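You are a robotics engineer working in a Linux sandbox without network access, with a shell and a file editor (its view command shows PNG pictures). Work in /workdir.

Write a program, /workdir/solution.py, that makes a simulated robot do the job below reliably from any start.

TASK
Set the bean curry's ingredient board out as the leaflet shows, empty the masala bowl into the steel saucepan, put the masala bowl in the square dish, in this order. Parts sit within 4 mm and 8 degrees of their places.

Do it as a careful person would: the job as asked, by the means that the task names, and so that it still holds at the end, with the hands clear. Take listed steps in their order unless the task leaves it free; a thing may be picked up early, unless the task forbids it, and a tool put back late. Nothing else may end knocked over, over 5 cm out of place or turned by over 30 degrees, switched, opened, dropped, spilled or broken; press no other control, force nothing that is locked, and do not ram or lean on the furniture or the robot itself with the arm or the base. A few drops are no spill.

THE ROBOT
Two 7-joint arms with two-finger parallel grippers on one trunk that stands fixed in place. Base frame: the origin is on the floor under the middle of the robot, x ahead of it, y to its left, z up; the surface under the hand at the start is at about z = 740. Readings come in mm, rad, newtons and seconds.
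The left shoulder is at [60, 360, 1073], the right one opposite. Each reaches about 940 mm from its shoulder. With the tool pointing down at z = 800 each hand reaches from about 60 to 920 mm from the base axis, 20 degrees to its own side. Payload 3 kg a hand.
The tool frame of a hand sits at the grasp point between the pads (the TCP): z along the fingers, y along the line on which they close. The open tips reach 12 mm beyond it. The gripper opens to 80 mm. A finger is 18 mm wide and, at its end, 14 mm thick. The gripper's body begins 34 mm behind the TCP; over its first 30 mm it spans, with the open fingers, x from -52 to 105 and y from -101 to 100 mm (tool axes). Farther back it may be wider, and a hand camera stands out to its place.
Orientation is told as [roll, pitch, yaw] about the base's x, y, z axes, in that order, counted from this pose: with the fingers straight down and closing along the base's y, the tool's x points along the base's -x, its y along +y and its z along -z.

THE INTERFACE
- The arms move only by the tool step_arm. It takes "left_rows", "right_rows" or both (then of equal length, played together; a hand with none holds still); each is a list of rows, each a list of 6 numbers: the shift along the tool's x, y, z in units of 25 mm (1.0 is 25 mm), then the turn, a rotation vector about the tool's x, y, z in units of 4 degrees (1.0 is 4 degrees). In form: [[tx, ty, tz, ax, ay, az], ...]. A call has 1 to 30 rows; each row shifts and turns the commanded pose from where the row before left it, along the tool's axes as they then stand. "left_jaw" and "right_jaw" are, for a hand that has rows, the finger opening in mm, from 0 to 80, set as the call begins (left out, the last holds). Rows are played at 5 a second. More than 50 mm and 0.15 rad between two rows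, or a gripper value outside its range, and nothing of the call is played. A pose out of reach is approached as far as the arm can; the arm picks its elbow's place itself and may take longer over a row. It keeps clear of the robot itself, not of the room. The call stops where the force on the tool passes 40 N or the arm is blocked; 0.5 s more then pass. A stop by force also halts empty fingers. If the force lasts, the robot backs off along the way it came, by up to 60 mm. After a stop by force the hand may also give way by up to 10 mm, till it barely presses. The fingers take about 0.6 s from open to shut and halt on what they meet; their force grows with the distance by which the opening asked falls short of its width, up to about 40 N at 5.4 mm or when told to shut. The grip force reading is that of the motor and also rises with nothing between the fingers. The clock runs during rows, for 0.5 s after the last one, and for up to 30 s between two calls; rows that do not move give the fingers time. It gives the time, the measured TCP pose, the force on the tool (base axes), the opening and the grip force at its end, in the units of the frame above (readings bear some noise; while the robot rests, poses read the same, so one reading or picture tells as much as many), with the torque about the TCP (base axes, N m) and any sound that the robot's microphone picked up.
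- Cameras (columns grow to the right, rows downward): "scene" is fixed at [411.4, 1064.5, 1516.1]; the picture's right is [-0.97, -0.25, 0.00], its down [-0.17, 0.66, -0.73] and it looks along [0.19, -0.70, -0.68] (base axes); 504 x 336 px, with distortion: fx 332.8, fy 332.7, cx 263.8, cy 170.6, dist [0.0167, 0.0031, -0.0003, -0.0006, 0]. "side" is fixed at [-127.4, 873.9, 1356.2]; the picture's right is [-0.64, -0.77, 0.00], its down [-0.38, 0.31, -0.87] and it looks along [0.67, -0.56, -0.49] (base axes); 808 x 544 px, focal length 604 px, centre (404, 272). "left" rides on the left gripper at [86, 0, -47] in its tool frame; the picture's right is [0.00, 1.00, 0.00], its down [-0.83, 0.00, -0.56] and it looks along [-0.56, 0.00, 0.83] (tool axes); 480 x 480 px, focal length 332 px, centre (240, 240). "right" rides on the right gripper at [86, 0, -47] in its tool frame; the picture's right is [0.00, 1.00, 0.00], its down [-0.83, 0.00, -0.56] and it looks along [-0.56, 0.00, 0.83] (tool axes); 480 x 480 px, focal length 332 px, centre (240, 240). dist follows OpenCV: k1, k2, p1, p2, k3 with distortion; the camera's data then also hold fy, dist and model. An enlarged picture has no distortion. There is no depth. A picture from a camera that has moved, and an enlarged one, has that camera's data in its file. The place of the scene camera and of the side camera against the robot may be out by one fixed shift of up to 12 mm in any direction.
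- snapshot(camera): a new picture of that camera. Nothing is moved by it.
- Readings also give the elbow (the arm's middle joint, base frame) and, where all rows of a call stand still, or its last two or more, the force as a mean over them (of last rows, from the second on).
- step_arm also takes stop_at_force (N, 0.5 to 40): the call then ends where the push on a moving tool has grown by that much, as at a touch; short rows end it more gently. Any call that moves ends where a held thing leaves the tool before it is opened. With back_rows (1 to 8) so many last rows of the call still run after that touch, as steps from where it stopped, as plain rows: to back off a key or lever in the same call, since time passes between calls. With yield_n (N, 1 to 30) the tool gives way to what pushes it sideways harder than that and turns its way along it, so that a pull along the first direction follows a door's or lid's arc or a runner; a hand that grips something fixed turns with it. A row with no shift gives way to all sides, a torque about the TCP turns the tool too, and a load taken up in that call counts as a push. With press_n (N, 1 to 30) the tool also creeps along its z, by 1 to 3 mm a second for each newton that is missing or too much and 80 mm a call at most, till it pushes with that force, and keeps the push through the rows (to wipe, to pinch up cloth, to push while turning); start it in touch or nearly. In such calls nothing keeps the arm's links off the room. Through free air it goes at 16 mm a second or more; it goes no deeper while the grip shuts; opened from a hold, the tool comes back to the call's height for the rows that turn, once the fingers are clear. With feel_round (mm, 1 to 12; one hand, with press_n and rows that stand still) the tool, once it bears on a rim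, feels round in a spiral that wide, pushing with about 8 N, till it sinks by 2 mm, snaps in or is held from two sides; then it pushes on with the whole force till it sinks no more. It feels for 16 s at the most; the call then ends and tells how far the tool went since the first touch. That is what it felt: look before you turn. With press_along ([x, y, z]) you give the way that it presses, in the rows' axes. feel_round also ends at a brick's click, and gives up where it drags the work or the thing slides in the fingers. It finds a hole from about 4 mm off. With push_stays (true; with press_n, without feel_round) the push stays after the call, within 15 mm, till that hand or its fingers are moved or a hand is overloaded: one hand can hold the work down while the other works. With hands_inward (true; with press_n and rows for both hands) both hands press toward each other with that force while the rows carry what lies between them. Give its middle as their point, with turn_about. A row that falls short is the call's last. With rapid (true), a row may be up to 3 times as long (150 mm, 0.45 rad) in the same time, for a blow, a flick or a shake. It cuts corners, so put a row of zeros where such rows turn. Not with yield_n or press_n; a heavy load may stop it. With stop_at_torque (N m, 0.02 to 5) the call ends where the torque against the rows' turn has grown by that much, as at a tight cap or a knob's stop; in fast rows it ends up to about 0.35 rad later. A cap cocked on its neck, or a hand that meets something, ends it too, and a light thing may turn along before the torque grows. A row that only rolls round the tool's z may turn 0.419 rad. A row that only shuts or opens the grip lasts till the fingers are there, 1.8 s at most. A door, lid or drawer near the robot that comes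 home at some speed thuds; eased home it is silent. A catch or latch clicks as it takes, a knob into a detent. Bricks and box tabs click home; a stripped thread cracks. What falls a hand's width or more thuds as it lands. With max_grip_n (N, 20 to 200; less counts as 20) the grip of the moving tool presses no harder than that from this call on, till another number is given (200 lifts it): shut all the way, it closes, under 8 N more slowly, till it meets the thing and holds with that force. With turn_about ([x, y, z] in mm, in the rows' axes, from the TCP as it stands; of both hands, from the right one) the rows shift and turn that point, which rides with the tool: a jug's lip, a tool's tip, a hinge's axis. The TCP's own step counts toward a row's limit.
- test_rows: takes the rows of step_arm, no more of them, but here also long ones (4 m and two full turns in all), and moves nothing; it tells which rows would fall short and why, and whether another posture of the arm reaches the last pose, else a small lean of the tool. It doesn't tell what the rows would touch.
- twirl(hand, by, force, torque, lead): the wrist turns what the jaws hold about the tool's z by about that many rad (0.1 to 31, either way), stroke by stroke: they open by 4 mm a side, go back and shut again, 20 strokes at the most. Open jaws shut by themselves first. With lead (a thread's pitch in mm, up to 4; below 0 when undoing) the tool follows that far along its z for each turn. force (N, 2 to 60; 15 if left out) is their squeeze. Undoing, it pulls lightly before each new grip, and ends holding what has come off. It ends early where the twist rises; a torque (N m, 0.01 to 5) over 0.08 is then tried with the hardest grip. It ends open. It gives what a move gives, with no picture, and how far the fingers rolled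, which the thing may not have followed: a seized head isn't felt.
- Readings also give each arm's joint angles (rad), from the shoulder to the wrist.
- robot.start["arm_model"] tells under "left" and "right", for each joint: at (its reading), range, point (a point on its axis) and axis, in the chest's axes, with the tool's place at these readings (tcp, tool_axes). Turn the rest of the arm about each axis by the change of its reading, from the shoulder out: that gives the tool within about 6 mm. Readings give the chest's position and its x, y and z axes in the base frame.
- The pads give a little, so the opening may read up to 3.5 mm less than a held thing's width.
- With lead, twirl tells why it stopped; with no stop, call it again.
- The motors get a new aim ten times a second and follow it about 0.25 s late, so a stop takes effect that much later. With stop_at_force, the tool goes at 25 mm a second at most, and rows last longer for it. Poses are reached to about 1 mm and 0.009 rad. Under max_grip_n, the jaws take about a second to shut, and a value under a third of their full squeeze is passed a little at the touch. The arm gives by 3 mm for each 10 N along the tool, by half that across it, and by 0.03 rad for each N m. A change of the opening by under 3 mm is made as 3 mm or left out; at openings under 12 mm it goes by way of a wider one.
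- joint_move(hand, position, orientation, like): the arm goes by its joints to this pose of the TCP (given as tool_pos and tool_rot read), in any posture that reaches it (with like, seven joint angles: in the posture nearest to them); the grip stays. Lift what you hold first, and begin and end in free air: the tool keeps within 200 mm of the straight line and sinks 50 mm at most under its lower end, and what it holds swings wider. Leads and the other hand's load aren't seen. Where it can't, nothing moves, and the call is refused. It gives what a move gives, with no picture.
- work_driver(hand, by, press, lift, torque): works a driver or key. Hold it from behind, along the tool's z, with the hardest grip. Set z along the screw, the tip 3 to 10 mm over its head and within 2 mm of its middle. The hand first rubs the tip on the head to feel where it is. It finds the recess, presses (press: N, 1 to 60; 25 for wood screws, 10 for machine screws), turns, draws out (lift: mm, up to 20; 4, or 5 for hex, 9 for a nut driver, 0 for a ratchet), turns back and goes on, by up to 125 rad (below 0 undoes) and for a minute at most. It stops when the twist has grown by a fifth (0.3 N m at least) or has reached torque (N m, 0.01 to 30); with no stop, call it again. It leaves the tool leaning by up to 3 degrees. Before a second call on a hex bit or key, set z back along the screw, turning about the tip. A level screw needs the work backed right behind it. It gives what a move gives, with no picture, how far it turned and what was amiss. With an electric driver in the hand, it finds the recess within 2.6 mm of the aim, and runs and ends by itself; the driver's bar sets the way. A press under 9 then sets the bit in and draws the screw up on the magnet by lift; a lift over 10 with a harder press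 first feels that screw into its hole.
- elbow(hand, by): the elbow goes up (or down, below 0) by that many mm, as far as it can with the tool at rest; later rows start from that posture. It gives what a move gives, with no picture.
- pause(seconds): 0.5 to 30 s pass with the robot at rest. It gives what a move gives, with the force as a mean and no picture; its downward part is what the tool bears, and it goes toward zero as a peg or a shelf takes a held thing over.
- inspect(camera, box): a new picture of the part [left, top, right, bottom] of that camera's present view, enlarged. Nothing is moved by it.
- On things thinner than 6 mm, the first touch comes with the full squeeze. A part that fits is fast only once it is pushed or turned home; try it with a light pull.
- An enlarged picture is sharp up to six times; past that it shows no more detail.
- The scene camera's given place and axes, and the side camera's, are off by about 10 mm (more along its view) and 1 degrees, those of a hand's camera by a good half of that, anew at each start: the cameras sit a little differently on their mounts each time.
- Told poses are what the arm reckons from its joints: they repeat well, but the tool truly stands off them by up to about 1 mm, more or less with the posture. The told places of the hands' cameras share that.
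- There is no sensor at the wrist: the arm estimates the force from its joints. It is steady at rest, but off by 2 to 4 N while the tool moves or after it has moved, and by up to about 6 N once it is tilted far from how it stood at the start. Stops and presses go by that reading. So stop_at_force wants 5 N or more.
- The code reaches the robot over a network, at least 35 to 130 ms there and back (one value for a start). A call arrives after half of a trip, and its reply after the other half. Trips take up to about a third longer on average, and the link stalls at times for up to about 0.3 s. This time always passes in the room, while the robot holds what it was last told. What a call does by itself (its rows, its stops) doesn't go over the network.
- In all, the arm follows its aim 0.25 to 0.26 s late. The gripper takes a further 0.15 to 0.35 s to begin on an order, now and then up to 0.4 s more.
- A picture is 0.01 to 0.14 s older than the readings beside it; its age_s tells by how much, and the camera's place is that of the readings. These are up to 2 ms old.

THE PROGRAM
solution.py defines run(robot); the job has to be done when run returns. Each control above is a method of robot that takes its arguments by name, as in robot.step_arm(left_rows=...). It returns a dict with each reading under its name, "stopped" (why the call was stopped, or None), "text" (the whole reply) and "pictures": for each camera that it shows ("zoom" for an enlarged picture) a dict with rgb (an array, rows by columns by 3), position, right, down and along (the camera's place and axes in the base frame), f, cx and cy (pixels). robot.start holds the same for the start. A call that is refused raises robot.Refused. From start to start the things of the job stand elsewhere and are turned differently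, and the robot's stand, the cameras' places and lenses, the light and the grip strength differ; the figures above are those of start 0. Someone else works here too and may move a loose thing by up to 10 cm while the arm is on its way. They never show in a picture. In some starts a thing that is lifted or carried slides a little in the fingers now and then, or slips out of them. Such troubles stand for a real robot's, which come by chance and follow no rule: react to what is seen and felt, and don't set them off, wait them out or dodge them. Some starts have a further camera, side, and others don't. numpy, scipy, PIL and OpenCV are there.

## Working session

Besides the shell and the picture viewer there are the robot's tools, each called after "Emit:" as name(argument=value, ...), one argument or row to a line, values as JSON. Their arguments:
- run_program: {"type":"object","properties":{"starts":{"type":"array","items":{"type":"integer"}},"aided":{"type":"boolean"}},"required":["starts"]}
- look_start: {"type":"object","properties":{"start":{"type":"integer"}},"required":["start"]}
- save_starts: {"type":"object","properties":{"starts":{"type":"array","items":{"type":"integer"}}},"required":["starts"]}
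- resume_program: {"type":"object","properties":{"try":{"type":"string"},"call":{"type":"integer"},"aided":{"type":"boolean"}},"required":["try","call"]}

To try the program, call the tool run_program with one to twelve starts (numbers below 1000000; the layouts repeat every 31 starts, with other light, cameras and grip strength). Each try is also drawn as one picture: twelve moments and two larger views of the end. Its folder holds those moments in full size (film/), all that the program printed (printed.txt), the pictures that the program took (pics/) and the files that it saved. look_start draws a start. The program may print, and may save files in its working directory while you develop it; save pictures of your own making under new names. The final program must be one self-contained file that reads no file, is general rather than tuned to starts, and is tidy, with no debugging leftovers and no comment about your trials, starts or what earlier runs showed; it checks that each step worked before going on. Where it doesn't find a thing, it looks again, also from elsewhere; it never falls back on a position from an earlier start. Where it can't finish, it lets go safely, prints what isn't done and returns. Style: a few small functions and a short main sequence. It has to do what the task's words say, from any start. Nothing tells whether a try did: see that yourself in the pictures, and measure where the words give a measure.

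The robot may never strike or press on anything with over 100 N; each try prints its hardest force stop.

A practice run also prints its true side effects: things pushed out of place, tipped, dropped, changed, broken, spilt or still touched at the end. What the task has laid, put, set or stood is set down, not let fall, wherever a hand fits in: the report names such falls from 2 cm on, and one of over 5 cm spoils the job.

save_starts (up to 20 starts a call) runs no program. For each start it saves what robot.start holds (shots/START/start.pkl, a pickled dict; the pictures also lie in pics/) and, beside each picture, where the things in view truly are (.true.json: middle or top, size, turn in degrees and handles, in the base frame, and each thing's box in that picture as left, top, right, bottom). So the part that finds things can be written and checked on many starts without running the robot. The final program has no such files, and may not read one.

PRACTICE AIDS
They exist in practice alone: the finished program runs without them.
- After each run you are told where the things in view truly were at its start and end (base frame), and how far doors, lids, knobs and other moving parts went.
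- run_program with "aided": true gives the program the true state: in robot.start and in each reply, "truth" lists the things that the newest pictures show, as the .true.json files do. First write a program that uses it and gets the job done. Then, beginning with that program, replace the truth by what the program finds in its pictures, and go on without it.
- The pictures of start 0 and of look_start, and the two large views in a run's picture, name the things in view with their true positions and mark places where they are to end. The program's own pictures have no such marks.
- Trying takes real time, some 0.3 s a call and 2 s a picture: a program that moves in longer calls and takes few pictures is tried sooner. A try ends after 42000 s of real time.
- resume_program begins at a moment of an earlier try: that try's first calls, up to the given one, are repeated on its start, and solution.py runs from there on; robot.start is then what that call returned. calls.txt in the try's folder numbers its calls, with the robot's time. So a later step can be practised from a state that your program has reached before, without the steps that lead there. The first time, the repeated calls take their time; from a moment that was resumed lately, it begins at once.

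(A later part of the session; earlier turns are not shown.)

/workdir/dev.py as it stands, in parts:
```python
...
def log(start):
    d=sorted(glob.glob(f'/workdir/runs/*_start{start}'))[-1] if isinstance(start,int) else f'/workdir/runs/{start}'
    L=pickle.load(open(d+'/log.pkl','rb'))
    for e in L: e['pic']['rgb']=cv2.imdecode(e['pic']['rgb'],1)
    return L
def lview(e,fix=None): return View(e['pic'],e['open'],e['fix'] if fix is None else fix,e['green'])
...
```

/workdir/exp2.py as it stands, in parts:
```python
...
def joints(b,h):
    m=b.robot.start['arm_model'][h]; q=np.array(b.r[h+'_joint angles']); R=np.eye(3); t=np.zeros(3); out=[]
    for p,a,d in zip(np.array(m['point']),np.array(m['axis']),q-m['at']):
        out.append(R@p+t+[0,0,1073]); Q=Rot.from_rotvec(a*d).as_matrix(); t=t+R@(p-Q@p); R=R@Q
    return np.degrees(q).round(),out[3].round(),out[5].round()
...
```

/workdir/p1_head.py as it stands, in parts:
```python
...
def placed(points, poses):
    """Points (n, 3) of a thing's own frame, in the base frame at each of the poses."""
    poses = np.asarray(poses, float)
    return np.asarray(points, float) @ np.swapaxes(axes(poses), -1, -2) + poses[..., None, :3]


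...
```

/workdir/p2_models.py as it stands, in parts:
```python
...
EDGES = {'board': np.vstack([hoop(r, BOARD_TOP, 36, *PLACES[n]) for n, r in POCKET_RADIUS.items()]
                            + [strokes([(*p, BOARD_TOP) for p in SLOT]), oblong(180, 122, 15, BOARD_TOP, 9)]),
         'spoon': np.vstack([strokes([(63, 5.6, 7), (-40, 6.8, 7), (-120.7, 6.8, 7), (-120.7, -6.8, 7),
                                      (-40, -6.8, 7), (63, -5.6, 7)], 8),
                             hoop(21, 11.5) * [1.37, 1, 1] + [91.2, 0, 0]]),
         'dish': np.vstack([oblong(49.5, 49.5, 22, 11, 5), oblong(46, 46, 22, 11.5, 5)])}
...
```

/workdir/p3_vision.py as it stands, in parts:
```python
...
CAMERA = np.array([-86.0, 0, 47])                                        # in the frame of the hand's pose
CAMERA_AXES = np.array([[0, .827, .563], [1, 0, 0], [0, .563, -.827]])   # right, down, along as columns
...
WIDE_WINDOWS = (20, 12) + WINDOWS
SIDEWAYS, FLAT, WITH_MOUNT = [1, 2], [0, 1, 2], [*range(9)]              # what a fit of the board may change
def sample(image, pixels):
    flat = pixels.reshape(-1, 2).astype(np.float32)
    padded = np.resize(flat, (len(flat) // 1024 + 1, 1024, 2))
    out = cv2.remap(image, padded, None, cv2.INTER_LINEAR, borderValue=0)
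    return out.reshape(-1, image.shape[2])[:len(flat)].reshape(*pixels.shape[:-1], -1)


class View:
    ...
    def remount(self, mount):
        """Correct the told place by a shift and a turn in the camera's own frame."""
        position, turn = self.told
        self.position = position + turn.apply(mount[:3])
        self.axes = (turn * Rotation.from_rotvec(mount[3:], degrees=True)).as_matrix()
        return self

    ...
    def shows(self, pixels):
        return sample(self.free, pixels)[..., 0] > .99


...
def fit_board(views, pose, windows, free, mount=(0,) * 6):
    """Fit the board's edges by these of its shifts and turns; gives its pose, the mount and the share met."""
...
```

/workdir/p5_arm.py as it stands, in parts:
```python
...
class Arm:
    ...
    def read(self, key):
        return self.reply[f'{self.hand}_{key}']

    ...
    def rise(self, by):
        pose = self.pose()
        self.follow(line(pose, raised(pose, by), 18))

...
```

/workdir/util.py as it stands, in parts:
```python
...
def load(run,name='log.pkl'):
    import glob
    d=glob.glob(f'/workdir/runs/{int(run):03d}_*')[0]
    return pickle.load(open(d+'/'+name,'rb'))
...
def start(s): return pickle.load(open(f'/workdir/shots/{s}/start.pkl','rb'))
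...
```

View /workdir/v/a.png

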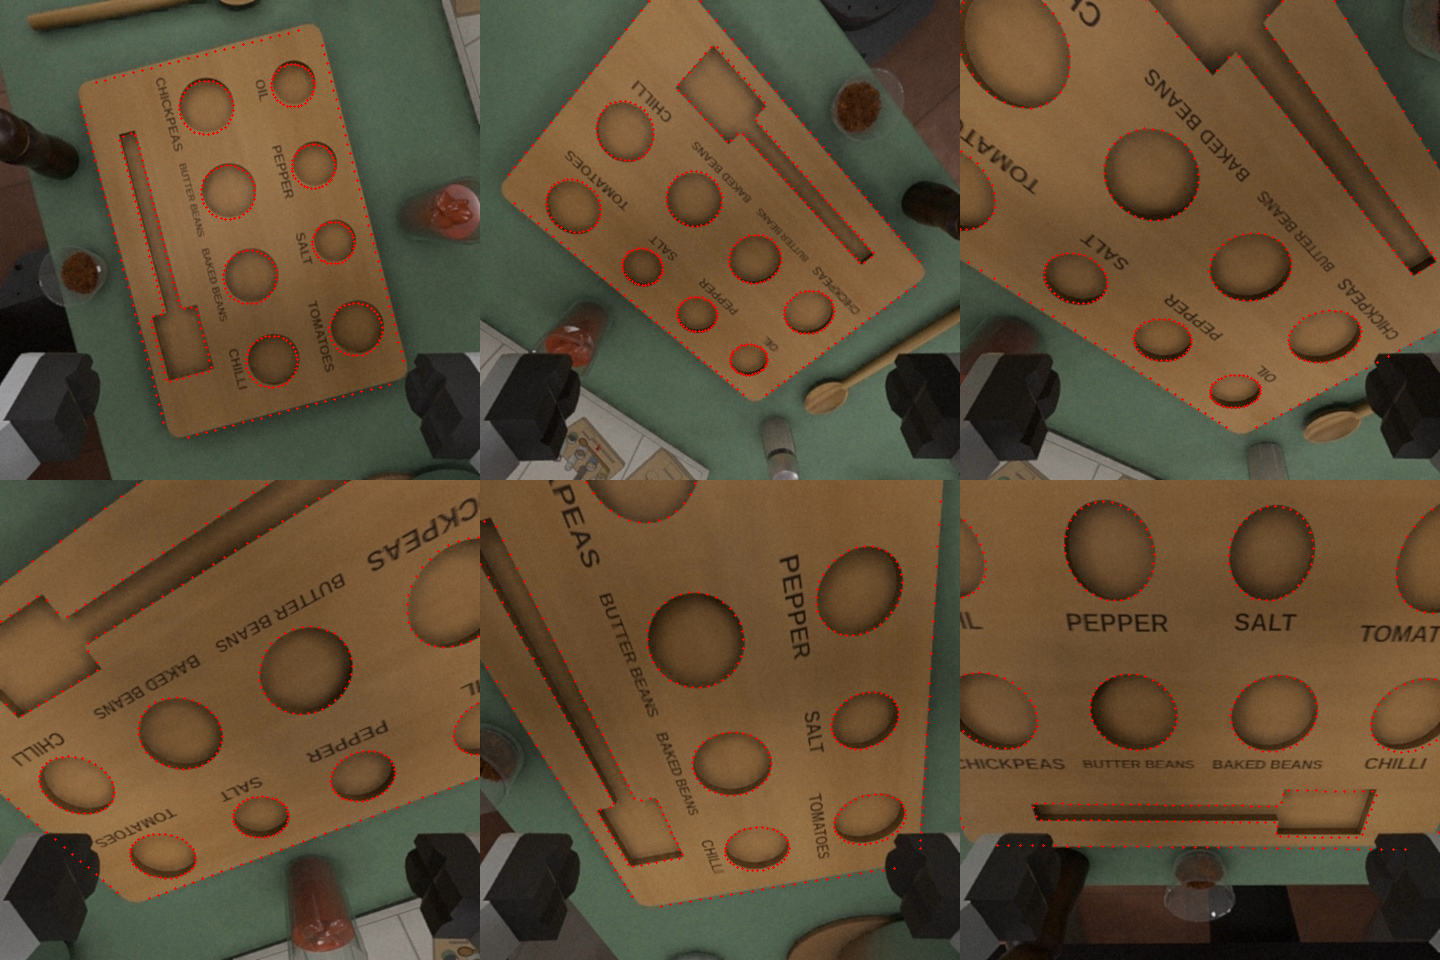

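```bash
cd /workdir && cat > t_cal3.py <<'E'
from dev import *
import sys
def fitx(views,B,fix,free,windows=(7,4,2.5,2)):
    # state: x y yaw | mount6 | z tiltx tilty | focal cx cy k1
    st=np.r_[0.,0,0,fix,np.zeros(7)]; base=[(v.focal,v.centre.copy()) for v in views]
    E=EDGES['board'].reshape(-1,3)
    def traces():
        P=Rotation.from_rotvec([st[10],st[11],0],degrees=True).apply(placed(E,[0,0,0,B[3]+st[2],0]))+B[:3]+[st[0],st[1],st[9]]
        out=[]
        for v,(f,c) in zip(views,base):
            v.remount(st[3:9]); r=(P-v.position)@v.axes; u=r[:,:2]/np.maximum(r[:,2:],1)
            ends=u*(1+st[15]*np.minimum((u**2).sum(1,keepdims=True),2))*f*(1+st[12]/100)+c+st[13:15]
            a=ends[1::2]-ends[::2]; a/=np.linalg.norm(a,axis=1,keepdims=True)+1e-9; out.append((ends[::2],a[:,::-1]*[-1,1]))
        return out
    def misses(x):
        st[free]=x; return np.concatenate([((n-m)*nr).sum(1)[c] for (n,_),(m,nr,c) in zip(traces(),marks)])
    for w in windows:
        marks,shown,steps=[],0,np.arange(-w,w+.1,.25)
        for v,(px,nr) in zip(views,traces()):
            ac=px[:,None]+steps[:,None]*nr[:,None]; rise=sum(sample(v.slopes[i],ac)[...,0]*nr[:,i,None] for i in (0,1))
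            pk,seen=rise.argmax(1),v.shows(ac).all(1); c=seen&(rise.max(1)>.015)&(pk>0)&(pk<len(steps)-1)
            marks.append((px+steps[pk,None]*nr,nr,c)); shown+=seen.sum()
        fit=least_squares(misses,st[free],loss='cauchy',f_scale=w/8,x_scale='jac',max_nfev=15); st[free]=fit.x
    return st,(abs(fit.fun)<1.2).sum()/shown,np.median(abs(fit.fun))
if __name__=='__main__':
  for s in sys.argv[1:]:
    L=log(int(s)); B=L[20]['world']['board']
    for hand,idx in (('left',[0,1,2,3,*range(14,20)]),('right',range(4,14))):
        V=[lview(L[i],np.zeros(6)) for i in idx]; fix=fit_board(V[:6],B,WIDE_WINDOWS,WITH_MOUNT)[1]
        for name,ex in (('base',[]),('z',[9]),('tilt',[9,10,11]),('f',[12]),('fc',[12,13,14]),('k',[12,15]),('all',range(9,16))):
            st,sup,med=fitx(V,B,fix,[*range(9),*ex]); print(s,hand,f'{name:5}',f'{sup:.2f} {med:.2f}',st)
E
python3 t_cal3.py 128 124
```

```text
128 left base  0.81 0.47 [ 0.01 -0.01 -0.01 -2.93  5.65 13.84  0.18  0.25 -0.68  0.    0.    0.    0.    0.    0.    0.  ]
128 left z     0.84 0.47 [ 0.21  0.12 -0.05 -2.59  6.88 11.44  0.14  0.18 -0.6   2.77  0.    0.    0.    0.    0.    0.  ]
128 left tilt  0.86 0.48 [ 0.15  0.05 -0.05 -2.6   7.12 11.04  0.15  0.17 -0.6   3.18  0.18  0.01  0.    0.    0.    0.  ]
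128 left f     0.82 0.46 [-0.   -0.02 -0.   -2.93  5.65 13.84  0.18  0.25 -0.69  0.    0.    0.    0.    0.    0.    0.  ]
128 left fc    0.84 0.48 [-0.05 -0.11  0.02 -2.96  5.76 14.25  0.01  0.61 -0.7   0.    0.    0.   -0.28  2.36  1.25  0.  ]
128 left k     0.82 0.47 [-0.05 -0.05  0.01 -2.83  5.77 13.47  0.21  0.22 -0.71  0.    0.    0.   -0.15  0.    0.    0.01]
128 left all   0.87 0.48 [ 0.1  -0.1  -0.01 -2.75  7.21 11.41  0.23  0.73 -0.62  2.87  0.3  -0.14 -0.12  3.43 -0.17 -0.  ]
128 right base  0.99 0.25 [-1.43 -0.06 -0.16 -3.84  4.21 -7.05 -0.01  0.22  0.53  0.    0.    0.    0.    0.    0.    0.  ]
128 right z     0.99 0.25 [-1.42 -0.07 -0.13 -3.88  3.67 -6.26 -0.05  0.22  0.5  -0.89  0.    0.    0.    0.    0.    0.  ]
128 right tilt  0.99 0.25 [-1.4  -0.08 -0.13 -3.88  3.62 -6.25 -0.05  0.22  0.5  -0.92 -0.01 -0.03  0.    0.    0.    0.  ]
128 right f     0.99 0.25 [-1.42 -0.07 -0.15 -3.87  4.25 -7.26 -0.    0.22  0.53  0.    0.    0.    0.08  0.    0.    0.  ]
128 right fc    0.99 0.25 [-1.41 -0.1  -0.17 -3.82  4.29 -7.45 -0.08  0.27  0.54  0.    0.    0.    0.13  0.37  0.49  0.  ]
128 right k     0.99 0.25 [-1.42 -0.07 -0.15 -3.89  4.26 -7.27 -0.    0.22  0.53  0.    0.    0.    0.04  0.    0.    0.  ]
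128 right all   0.99 0.25 [-1.4  -0.1  -0.13 -3.91  3.72 -6.79 -0.06  0.3   0.51 -0.96 -0.01  0.01  0.19  0.45  0.14  0.  ]
124 left base  0.99 0.25 [ 0.   -0.   -0.   -5.97 -6.48 -0.24 -0.22  0.11 -0.33  0.    0.    0.    0.    0.    0.    0.  ]
124 left z     0.99 0.25 [-0.01 -0.02  0.01 -5.99 -6.1  -0.86 -0.2   0.11 -0.34  0.7   0.    0.    0.    0.    0.    0.  ]
124 left tilt  0.99 0.25 [-0.02 -0.03  0.02 -5.99 -6.13 -0.83 -0.21  0.11 -0.34  0.69  0.08  0.12  0.    0.    0.    0.  ]
124 left f     0.99 0.25 [ 0.01 -0.01 -0.   -5.93 -6.43 -0.73 -0.21  0.1  -0.33  0.    0.    0.    0.19  0.    0.    0.  ]
124 left fc    0.99 0.25 [ 0.01  0.    0.   -5.96 -6.41 -0.77 -0.25  0.06 -0.33  0.    0.    0.    0.19 -0.27  0.27  0.  ]
124 left k     0.99 0.25 [ 0.01 -0.01 -0.01 -5.91 -6.42 -0.76 -0.21  0.09 -0.32  0.    0.    0.    0.16  0.    0.    0.  ]
124 left all   1.00 0.25 [-0.02 -0.02  0.01 -5.95 -6.09 -1.39 -0.21  0.05 -0.34  0.65  0.07  0.14  0.19 -0.33  0.11  0.  ]
124 right base  0.98 0.27 [ 1.95  1.09  0.08 -1.6   0.98  1.63  0.29  0.82  0.65  0.    0.    0.    0.    0.    0.    0.  ]
124 right z     0.99 0.25 [ 1.93  1.13  0.11 -1.66 -0.14  3.19  0.21  0.83  0.59 -1.81  0.    0.    0.    0.    0.    0.  ]
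124 right tilt  0.99 0.26 [ 1.83  1.19  0.14 -1.66 -0.04  3.14  0.22  0.83  0.58 -1.68  0.07  0.1   0.    0.    0.    0.  ]
124 right f     0.98 0.27 [ 1.93  1.1   0.08 -1.57  0.94  1.87  0.29  0.81  0.65  0.    0.    0.   -0.08  0.    0.    0.  ]
124 right fc    0.98 0.27 [ 2.07  1.02  0.02 -1.54  1.24  1.37  0.1   0.81  0.71  0.    0.    0.    0.06 -0.01  1.54  0.  ]
124 right k     0.98 0.27 [ 1.93  1.1   0.08 -1.6   0.97  1.82  0.29  0.82  0.65  0.    0.    0.   -0.11  0.    0.    0.  ]
124 right all   0.98 0.26 [ 1.88  1.17  0.12 -1.65 -0.    2.92  0.15  0.84  0.6  -1.58  0.11  0.07  0.16  0.07  0.44 -0.  ]
```

```bash
cd /workdir && cat > t1.py <<'E'
from t_cal3 import *
for s in (128,124):
  L=log(s); B=L[20]['world']['board']; fix=[e['fix'] for e in L if e['hand']=='left'][-1]
  for i in [0,1,2,3,*range(14,20)]:
    st,sup,med=fitx([lview(L[i],np.zeros(6))],B,fix,[*range(3,9)],(10,7,4,2.5,2)); v=lview(L[i],np.zeros(6)); 
    print(i,f'{sup:.2f} {med:.2f}',st[3:9],'world shift',v.told[1].apply(st[3:6]-fix[:3]),'rot',v.told[1].apply(st[6:9]-fix[3:]),L[i]['pic'].get('age_s'))
E
python3 t1.py
```

```text
0 1.00 0.25 [-5.54  5.65 14.91  0.2   0.44 -0.61] world shift [ 0.59 -2.61 -0.92] rot [0.21 0.02 0.05] 0.02
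1 1.00 0.25 [-3.39  6.37 15.91  0.36  0.22 -0.57] world shift [ 1.44 -0.44 -1.67] rot [ 0.01  0.18 -0.11] 0.027
2 1.00 0.22 [-19.06  13.62   8.85   0.43   2.     0.7 ] world shift [  5.51 -16.09   7.66] rot [ 2.15  0.26 -0.61] 0.034
3 1.00 0.21 [-8.54  6.44 12.3  -0.11  0.83 -0.38] world shift [-0.25 -5.6   1.69] rot [ 0.65 -0.29  0.08] 0.034
14 1.00 0.25 [-6.18  4.07 15.36 -0.41  0.65 -0.52] world shift [-2.71  2.39 -1.54] rot [-0.68 -0.24 -0.16] 0.03
15 1.00 0.25 [-5.16  5.73 14.09  0.26  0.62 -0.56] world shift [ 1.67 -1.47 -0.23] rot [0.23 0.33 0.01] 0.042
16 1.00 0.25 [-5.51  6.42 14.18  0.3   0.87 -0.61] world shift [ 2.41 -1.23  0.04] rot [0.32 0.49 0.24] 0.036
17 0.99 0.27 [-4.36  4.51 13.9  -0.15  0.62 -0.7 ] world shift [-1.56 -0.75 -0.63] rot [ 0.11 -0.44  0.2 ] 0.02
18 0.99 0.26 [-5.45  3.78 13.57 -0.29  0.93 -0.56] world shift [-1.96  2.37 -0.73] rot [-0.63 -0.51  0.23] 0.031
19 0.98 0.25 [-6.89  4.56 13.61 -0.15  1.17 -0.42] world shift [ 1.08  3.96 -0.36] rot [-0.93  0.33  0.22] 0.029
0 1.00 0.25 [-6.   -6.98  1.05 -0.26  0.1  -0.36] world shift [ 0.32 -0.05 -1.35] rot [-0.02 -0.04  0.02] 0.036
1 1.00 0.24 [-6.73 -5.96  1.19 -0.07  0.22 -0.33] world shift [ 1.03 -0.78 -1.13] rot [0.11 0.15 0.04] 0.037
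2 1.00 0.24 [-3.39 -4.64  2.68  0.13 -0.26 -0.43] world shift [ 2.81  2.57 -2.02] rot [-0.38  0.35 -0.05] 0.029
3 1.00 0.24 [-5.48 -8.3   1.36 -0.37  0.   -0.39] world shift [-0.58  0.48 -2.36] rot [-0.12 -0.15 -0.01] 0.02
14 1.00 0.24 [-6.51 -6.86  0.28 -0.32  0.24 -0.31] world shift [-0.56  0.37 -0.53] rot [-0.1  -0.14 -0.02] 0.033
15 1.00 0.25 [-5.44 -6.74  0.14 -0.27  0.01 -0.38] world shift [-0.5   0.17 -0.45] rot [-0.01 -0.11  0.02] 0.047
16 1.00 0.25 [-5.52 -6.21 -0.21 -0.18 -0.01 -0.37] world shift [-0.25  0.44  0.1 ] rot [-0.09 -0.08 -0.02] 0.026
17 0.99 0.24 [-5.75 -7.13 -0.53 -0.35  0.06 -0.34] world shift [-0.62  0.38 -0.07] rot [-0.07 -0.12 -0.01] 0.027
18 0.99 0.25 [-6.53 -6.77 -0.33 -0.26  0.24 -0.24] world shift [-0.57  0.28 -0.07] rot [-0.05 -0.16 -0.01] 0.051
19 0.98 0.25 [-6.23 -6.09 -0.23 -0.12  0.16 -0.25] world shift [-0.41  0.18  0.17] rot [-0.06 -0.11 -0.04] 0.049
```

```bash
cd /workdir && cat > t1.py <<'E'
from t_cal3 import *
L=log(128); B=L[20]['world']['board']; fix=np.array([-5.5,5.2,13.9,0.03,.9,-.57])
for idx in ([16,17,18,19],[14,15,16,17,18,19],[0,1,2,3,14,15],[0,1,2,3,*range(14,20)],[16,17],[17,18],[18,19]):
  for ex in ([],[9,10,11]):
    st,sup,med=fitx([lview(L[i],np.zeros(6)) for i in idx],B,fix,[*range(9),*ex],(7,4,2.5,2,2)); print(idx,f'{sup:.2f} {med:.2f}',st[:12])
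for i in [0,1,2,3,*range(14,20)]:
    st,sup,med=fitx([lview(L[i],np.zeros(6))],B,fix,[0,1,2,9],(12,7,4,2.5,2)); print(i,f'{sup:.2f} {med:.2f}',st[[0,1,2,9]], np.degrees(L[i]['q']).round())
E
python3 t1.py
```

```text
[16, 17, 18, 19] 0.93 0.26 [-0.23 -0.24 -6.19  4.55  4.46 13.87 -0.2  -2.14  4.81  0.    0.    0.  ]
[16, 17, 18, 19] 0.99 0.25 [ -0.22  -0.23  -5.79   3.63  -3.62  29.26  -0.04  -1.89   4.5  -17.71   0.3   -0.16]
[14, 15, 16, 17, 18, 19] 0.81 0.48 [-0.09 -0.15 -0.98 -3.72  5.94 13.71  0.24  0.34  0.25  0.    0.    0.  ]
[14, 15, 16, 17, 18, 19] 0.87 0.48 [-0.08 -0.18 -1.61 -3.15  7.78 10.08  0.18  0.15  0.89  4.25  0.41 -0.17]
[0, 1, 2, 3, 14, 15] 0.95 0.25 [ 1.04  0.96 -0.04 -3.64  6.1  14.86  0.12  0.36 -0.53  0.    0.    0.  ]
[0, 1, 2, 3, 14, 15] 0.96 0.25 [ 0.87  0.61  0.03 -3.47  5.57 12.69 -0.03  0.31 -0.6   2.07  0.04 -0.26]
[0, 1, 2, 3, 14, 15, 16, 17, 18, 19] 0.81 0.49 [-0.   -0.01 -0.   -2.91  5.63 13.84  0.17  0.24 -0.68  0.    0.    0.  ]
[0, 1, 2, 3, 14, 15, 16, 17, 18, 19] 0.85 0.48 [ 0.22  0.09 -0.03 -2.54  6.99 11.21  0.14  0.17 -0.6   3.03  0.15  0.02]
[16, 17] 0.99 0.26 [ -0.8   -1.61 -52.48  70.01  33.73  30.11  -0.23 -24.86  45.16   0.     0.     0.  ]
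[16, 17] 0.99 0.26 [ -0.29  -0.3   -7.7    6.59  -7.2   35.74  -0.1   -2.8    6.19 -24.9    0.32  -0.15]
[17, 18] 0.97 0.25 [-0.19 -0.02 -3.04  0.02  3.91 13.7  -0.26 -0.72  2.01  0.    0.    0.  ]
[17, 18] 0.99 0.25 [-0.19  0.05 -1.22 -3.58  8.49  7.31  0.01  0.33  0.53  7.35  0.35 -0.08]
[18, 19] 0.98 0.25 [  0.24  -0.59  26.77 -47.39  15.71  19.94   0.03  14.23 -23.79   0.     0.     0.  ]
[18, 19] 0.98 0.25 [  0.12  -0.34   3.67 -11.76 -10.66  42.47  -0.02   2.8   -3.72 -32.78   0.21  -0.11]
0 1.00 0.25 [0.51 4.28 0.05 0.92] [ 10. -29.  15. 134.   8.  74.  21.]
1 1.00 0.24 [ 0.99  2.54  0.26 -0.3 ] [ 5. 24. 11. 75. -2. 93. 16.]
2 1.00 0.24 [1.69 3.5  0.47 0.78] [-14.  24.   1.  75.  -3.  93. -13.]
3 1.00 0.03 [ 0.66  3.19  0.24 -2.8 ] [-21. -27.  -7. 134.  -3.  73. -27.]
14 0.98 0.25 [2.45 0.98 0.05 1.58] [ 15.  21.  27. 103. -40.  80. -48.]
15 0.98 0.25 [-0.43  1.51  0.05  0.29] [ 11.  10.  15. 115.  13.  61.  64.]
16 0.97 0.26 [-0.37 -0.08 -0.07  0.39] [ 14.  20.  13. 121.   0.  41.  72.]
17 0.97 0.26 [-0.01  0.11 -0.1  -0.1 ] [  2.  20.  24. 121. -12.  46.   3.]
18 0.92 0.28 [-0.27 -0.34  0.   -0.42] [ -7.  23.  32. 120. -25.  43. -64.]
19 0.96 0.26 [-0.14 -0.32  0.03 -0.28] [ -17.   29.   43.  118.  -34.   41. -132.]
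```

```bash
cd /workdir && python3 - <<'E'
s=open('t_cal3.py').read()
s=s.replace("np.zeros(7)]","np.zeros(10)]").replace("v.remount(st[3:9]); r=(P-v.position)@v.axes;","v.remount(st[3:9]); W=Rotation.from_rotvec(st[16:19],degrees=True).as_matrix(); tcp=v.told[0]-v.told[1].as_matrix()@CAMERA_AXES.T@CAMERA; r=(P-tcp-W@(v.position-tcp))@(W@v.axes);")
s=s.replace("(('base',[]),('z',[9]),('tilt',[9,10,11]),('f',[12]),('fc',[12,13,14]),('k',[12,15]),('all',range(9,16)))","(('base',[]),('w',[16,17]),('wz',[9,16,17]))")
s=s.replace("f'{sup:.2f} {med:.2f}',st)","f'{sup:.2f} {med:.2f}',st[:10],st[16:18])")
open('t_cal3.py','w').write(s)
E
python3 t_cal3.py 128 124 125 135 113
```

```text
128 left base  0.81 0.47 [ 0.01 -0.01 -0.01 -2.93  5.65 13.84  0.18  0.25 -0.68  0.  ] [0. 0.]
128 left w     0.92 0.30 [-1.17 -1.28 -0.31 -4.    4.26 14.01 -0.21  0.44 -0.31  0.  ] [-0.42  0.39]
128 left wz    0.93 0.29 [-1.07 -1.27 -0.28 -3.98  4.78 13.39 -0.16  0.44 -0.33  0.68] [-0.4   0.36]
128 right base  0.99 0.25 [-1.43 -0.06 -0.16 -3.84  4.21 -7.05 -0.01  0.22  0.53  0.  ] [0. 0.]
128 right w     0.99 0.25 [-1.14 -0.02 -0.12 -3.92  4.44 -6.96  0.05  0.23  0.5   0.  ] [ 0.  -0.1]
128 right wz    0.99 0.25 [-1.23 -0.04 -0.12 -3.91  4.09 -6.6   0.01  0.23  0.49 -0.45] [ 0.   -0.07]
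124 left base  0.99 0.25 [ 0.   -0.   -0.   -5.97 -6.48 -0.24 -0.22  0.11 -0.33  0.  ] [0. 0.]
124 left w     0.99 0.25 [ 0.12 -0.32 -0.02 -6.19 -6.36 -0.22 -0.19  0.16 -0.28  0.  ] [-0.09 -0.04]
124 left wz    1.00 0.25 [ 0.23 -0.28 -0.01 -6.14 -5.83 -0.96 -0.15  0.15 -0.3   0.83] [-0.08 -0.08]
124 right base  0.98 0.27 [ 1.95  1.09  0.08 -1.6   0.98  1.63  0.29  0.82  0.65  0.  ] [0. 0.]
124 right w     0.98 0.26 [ 2.4   0.78  0.08 -1.81  1.33  1.48  0.38  0.87  0.68  0.  ] [-0.11 -0.14]
124 right wz    0.99 0.26 [ 2.06  0.88  0.08 -1.74  0.08  2.84  0.24  0.85  0.63 -1.61] [-0.07 -0.01]
125 left base  0.95 0.27 [ 0.01  0.   -0.   -5.11 -0.98 -0.73 -0.44 -0.6  -0.57  0.  ] [0. 0.]
125 left w     0.99 0.25 [-0.93 -0.65 -0.   -5.64 -1.75 -0.52 -0.62 -0.49 -0.57  0.  ] [-0.18  0.29]
125 left wz    0.99 0.25 [-1.03 -0.67 -0.02 -5.64 -2.2  -0.03 -0.66 -0.49 -0.55 -0.53] [-0.19  0.32]
125 right base  0.99 0.25 [-0.15 -1.51  0.07  0.41 -1.03 -8.75  0.73 -0.16 -0.68  0.  ] [0. 0.]
125 right w     0.99 0.25 [ 0.19 -1.86  0.06  0.14 -0.74 -8.81  0.8  -0.1  -0.65  0.  ] [-0.1 -0.1]
125 right wz    1.00 0.25 [-0.03 -1.82  0.1   0.11 -2.   -7.28  0.68 -0.1  -0.69 -1.65] [-0.08 -0.02]
135 left base  0.98 0.25 [ 0.   -0.    0.   -5.39  0.82 -5.57 -0.61  0.13  0.13  0.  ] [0. 0.]
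135 left w     0.99 0.25 [ 0.12  0.27  0.   -5.21  0.91 -5.62 -0.59  0.08  0.1   0.  ] [ 0.08 -0.03]
135 left wz    0.99 0.25 [ 0.2   0.3   0.03 -5.18  1.33 -6.09 -0.55  0.08  0.08  0.54] [ 0.09 -0.06]
135 right base  0.99 0.25 [ 0.74  1.44 -0.11 -4.17  2.64 -3.56  0.13  0.27  0.69  0.  ] [0. 0.]
135 right w     0.99 0.25 [ 1.38  1.77 -0.07 -4.17  3.16 -3.4   0.27  0.27  0.61  0.  ] [ 0.07 -0.21]
135 right wz    1.00 0.25 [ 1.01  1.84 -0.02 -4.06  1.72 -1.75  0.13  0.25  0.55 -1.88] [ 0.11 -0.09]
113 left base  0.86 0.31 [ 0.01  0.   -0.02 -0.35  2.11 -1.78  0.    0.17 -0.09  0.  ] [0. 0.]
113 left w     0.95 0.26 [-0.95 -0.42 -0.09 -0.25  0.76 -1.64 -0.34  0.11 -0.    0.  ] [-0.13  0.36]
113 left wz    0.96 0.26 [-0.89 -0.41 -0.05 -0.29  1.26 -2.22 -0.29  0.12 -0.03  0.63] [-0.12  0.33]
113 right base  0.99 0.25 [ 0.41 -2.57 -0.31  4.45  5.92 -4.9   0.27  0.11 -0.64  0.  ] [0. 0.]
113 right w     0.99 0.25 [ 0.54 -2.61 -0.29  4.41  6.   -4.91  0.29  0.11 -0.65  0.  ] [-0.01 -0.04]
113 right wz    0.99 0.25 [ 0.34 -2.55 -0.24  4.43  4.81 -3.43  0.18  0.11 -0.7  -1.63] [0.02 0.04]
```

```bash
cd /workdir && python3 - <<'E'
s=open('t_cal3.py').read()
s=s.replace("np.zeros(10)]","np.zeros(17)]").replace("r=(P-tcp-W@(v.position-tcp))@(W@v.axes);","pos,ax=tcp+W@(v.position-tcp),W@v.axes; J=v.J; w=np.radians(st[19:26]); dR=Rotation.from_rotvec(w@J[1]).as_matrix(); pos=pos+w@np.cross(J[1],pos-J[0]); r=(P-pos)@(dR@ax);")
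s=s.replace("if __name__","""AM=pickle.load(open('shots/0/start.pkl','rb'))['arm_model']
def jview(e):
    v=lview(e,np.zeros(6)); M=AM[e['hand']]; J=M['joints'] if isinstance(M,dict) else M; R=np.eye(3); t=np.zeros(3); pts=[]; axs=[]
    for j,q in zip(J,e['q']):
        p,a=R@j['point']+t,R@j['axis']; pts.append(p+[0,0,1073]); axs.append(a); D=Rotation.from_rotvec(a*(q-j['at'])).as_matrix(); R,t=D@R,D@(t-p)+p
    v.J=np.array(pts),np.array(axs); return v
if __name__""").replace("V=[lview(L[i],np.zeros(6)) for i in idx]","V=[jview(L[i]) for i in idx]")
s=s.replace("(('base',[]),('w',[16,17]),('wz',[9,16,17]))","[('base',[]),('q2-6',[20,21,22,23,24])]+[(f'q{k}',[18+k]) for k in range(2,7)]*(hand=='left')").replace("st[16:18]","st[19:26]")
open('t_cal3.py','w').write(s)
import pickle
print(str(pickle.load(open('shots/0/start.pkl','rb'))['arm_model'])[:500])
E
python3 t_cal3.py 128 113 125
```

```text
{'left': {'at': [0.00785, -0.78732, -0.04154, 2.56528, -0.03019, 1.36293, -0.01588], 'range': [[-2.86234, 2.86234], [-1.72788, 1.72788], [-2.86234, 2.86234], [0.10472, 3.03687], [-2.86234, 2.86234], [-0.57596, 3.12414], [-3.64774, 2.07694]], 'point': [[60.0, 360.0, 0.0], [60.0, 360.0, 0.0], [-163.9, 361.8, 223.0], [-105.7, 364.7, 281.4], [287.0, 373.2, 283.0], [287.0, 373.2, 283.0], [375.0, 374.5, 176.0]], 'axis': [[0.0, 0.0, -1.0], [0.0079, 1.0, 0.0], [0.7085, -0.0056, -0.7057], [-0.0214, 0.999Traceback (most recent call last):
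  File "/workdir/t_cal3.py", line 35, in <module>
    V=[jview(L[i]) for i in idx]; fix=fit_board(V[:6],B,WIDE_WINDOWS,WITH_MOUNT)[1]
       ~~~~~^^^^^^
  File "/workdir/t_cal3.py", line 27, in jview
    v=lview(e,np.zeros(6)); M=AM[e['hand']]; J=M['joints'] if isinstance(M,dict) else M; R=np.eye(3); t=np.zeros(3); pts=[]; axs=[]
                                               ~^^^^^^^^^^
KeyError: 'joints'
```

```bash
cd /workdir && sed -i "s/J=M\['joints'\] if isinstance(M,dict) else M;/J=[dict(at=a,point=np.array(p),axis=np.array(x)) for a,p,x in zip(M['at'],M['point'],M['axis'])];/" t_cal3.py && python3 t_cal3.py 128 113 125
```

```text
128 left base  0.81 0.47 [ 0.01 -0.01 -0.01 -2.93  5.65 13.84  0.18  0.25 -0.68  0.  ] [0. 0. 0. 0. 0. 0. 0.]
128 left q2-6  0.99 0.25 [-0.89 -0.81 -0.21 -5.    5.32 13.19 -0.01  0.69 -0.    0.  ] [ 0.    0.11 -0.06 -0.05  0.46 -0.01  0.  ]
128 left q2    0.82 0.46 [ 0.14  0.   -0.01 -2.89  5.52 14.04  0.17  0.24 -0.68  0.  ] [ 0.   -0.02  0.    0.    0.    0.    0.  ]
128 left q3    0.82 0.44 [ 0.58  1.62  0.27 -3.54  6.   13.61  0.25  0.38 -0.79  0.  ] [ 0.    0.   -0.16  0.    0.    0.    0.  ]
128 left q4    0.82 0.48 [ 1.02 -0.51  0.09 -3.21  5.56 14.5   0.23  0.29 -0.78  0.  ] [ 0.    0.    0.   -0.11  0.    0.    0.  ]
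128 left q5    0.99 0.25 [-1.04 -1.3  -0.34 -4.88  4.74 13.91 -0.07  0.66  0.08  0.  ] [0.   0.   0.   0.   0.49 0.   0.  ]
128 left q6    0.81 0.48 [-0.18  0.13 -0.04 -2.95  5.57 13.8   0.14  0.25 -0.66  0.  ] [0.   0.   0.   0.   0.   0.04 0.  ]
128 right base  0.99 0.25 [-1.43 -0.06 -0.16 -3.84  4.21 -7.05 -0.01  0.22  0.53  0.  ] [0. 0. 0. 0. 0. 0. 0.]
128 right q2-6  0.99 0.25 [-1.25 -0.11 -0.14 -4.09  4.08 -6.66  0.    0.27  0.55  0.  ] [ 0.   -0.06  0.01  0.04 -0.04 -0.02  0.  ]
113 left base  0.86 0.31 [ 0.01  0.   -0.02 -0.35  2.11 -1.78  0.    0.17 -0.09  0.  ] [0. 0. 0. 0. 0. 0. 0.]
113 left q2-6  1.00 0.25 [-2.92 -4.18 -0.61 -0.38  1.31 -1.63 -0.22  0.13  0.35  0.  ] [ 0.    0.07  0.36 -0.03  0.25  0.03  0.  ]
113 left q2    0.90 0.30 [-0.86  0.18  0.04 -0.58  2.86 -3.19  0.02  0.19 -0.11  0.  ] [0.   0.16 0.   0.   0.   0.   0.  ]
113 left q3    0.94 0.26 [-2.   -3.58 -0.51  0.57  1.65 -1.26 -0.09 -0.06  0.04  0.  ] [0.   0.   0.36 0.   0.   0.   0.  ]
113 left q4    0.87 0.32 [-0.86  0.47 -0.01 -0.48  2.27 -2.37 -0.02  0.19 -0.09  0.  ] [0.   0.   0.   0.09 0.   0.   0.  ]
113 left q5    0.95 0.26 [-0.58 -0.72 -0.25 -0.59  1.19 -1.71 -0.24  0.2   0.37  0.  ] [0.   0.   0.   0.   0.29 0.   0.  ]
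113 left q6    0.86 0.31 [-0.39  0.35 -0.02 -0.32  1.88 -1.83 -0.08  0.15 -0.11  0.  ] [0.   0.   0.   0.   0.   0.08 0.  ]
113 right base  0.99 0.25 [ 0.41 -2.57 -0.31  4.45  5.92 -4.9   0.27  0.11 -0.64  0.  ] [0. 0. 0. 0. 0. 0. 0.]
113 right q2-6  0.99 0.25 [ 0.13 -3.25 -0.25  4.28  5.23 -4.34  0.15  0.14 -0.67  0.  ] [ 0.   -0.14 -0.    0.11 -0.    0.06  0.  ]
125 left base  0.95 0.27 [ 0.01  0.   -0.   -5.11 -0.98 -0.73 -0.44 -0.6  -0.57  0.  ] [0. 0. 0. 0. 0. 0. 0.]
125 left q2-6  0.99 0.25 [-1.23 -1.44 -0.11 -5.66 -1.51 -0.51 -0.59 -0.47 -0.4   0.  ] [ 0.    0.09  0.1  -0.12  0.21  0.13  0.  ]
125 left q2    0.96 0.27 [-0.64  0.1  -0.03 -5.19 -0.58 -1.67 -0.44 -0.6  -0.56  0.  ] [0.   0.11 0.   0.   0.   0.   0.  ]
125 left q3    0.96 0.26 [-0.89 -1.5  -0.22 -4.67 -1.21 -0.46 -0.48 -0.71 -0.53  0.  ] [0.   0.   0.14 0.   0.   0.   0.  ]
125 left q4    0.95 0.26 [-0.11  0.05 -0.01 -5.11 -0.97 -0.82 -0.44 -0.6  -0.57  0.  ] [0.   0.   0.   0.01 0.   0.   0.  ]
125 left q5    0.99 0.25 [-0.86 -0.74 -0.08 -6.04 -1.44 -0.69 -0.52 -0.39 -0.32  0.  ] [0.   0.   0.   0.   0.26 0.   0.  ]
125 left q6    0.95 0.27 [-0.42  0.39 -0.01 -5.12 -1.26 -0.83 -0.54 -0.6  -0.58  0.  ] [0.   0.   0.   0.   0.   0.09 0.  ]
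125 right base  0.99 0.25 [-0.15 -1.51  0.07  0.41 -1.03 -8.75  0.73 -0.16 -0.68  0.  ] [0. 0. 0. 0. 0. 0. 0.]
125 right q2-6  0.99 0.25 [ 0.52 -1.85  0.08  0.3  -1.82 -7.69  0.68 -0.15 -0.72  0.  ] [ 0.   -0.16 -0.03  0.05  0.02 -0.01  0.  ]
```

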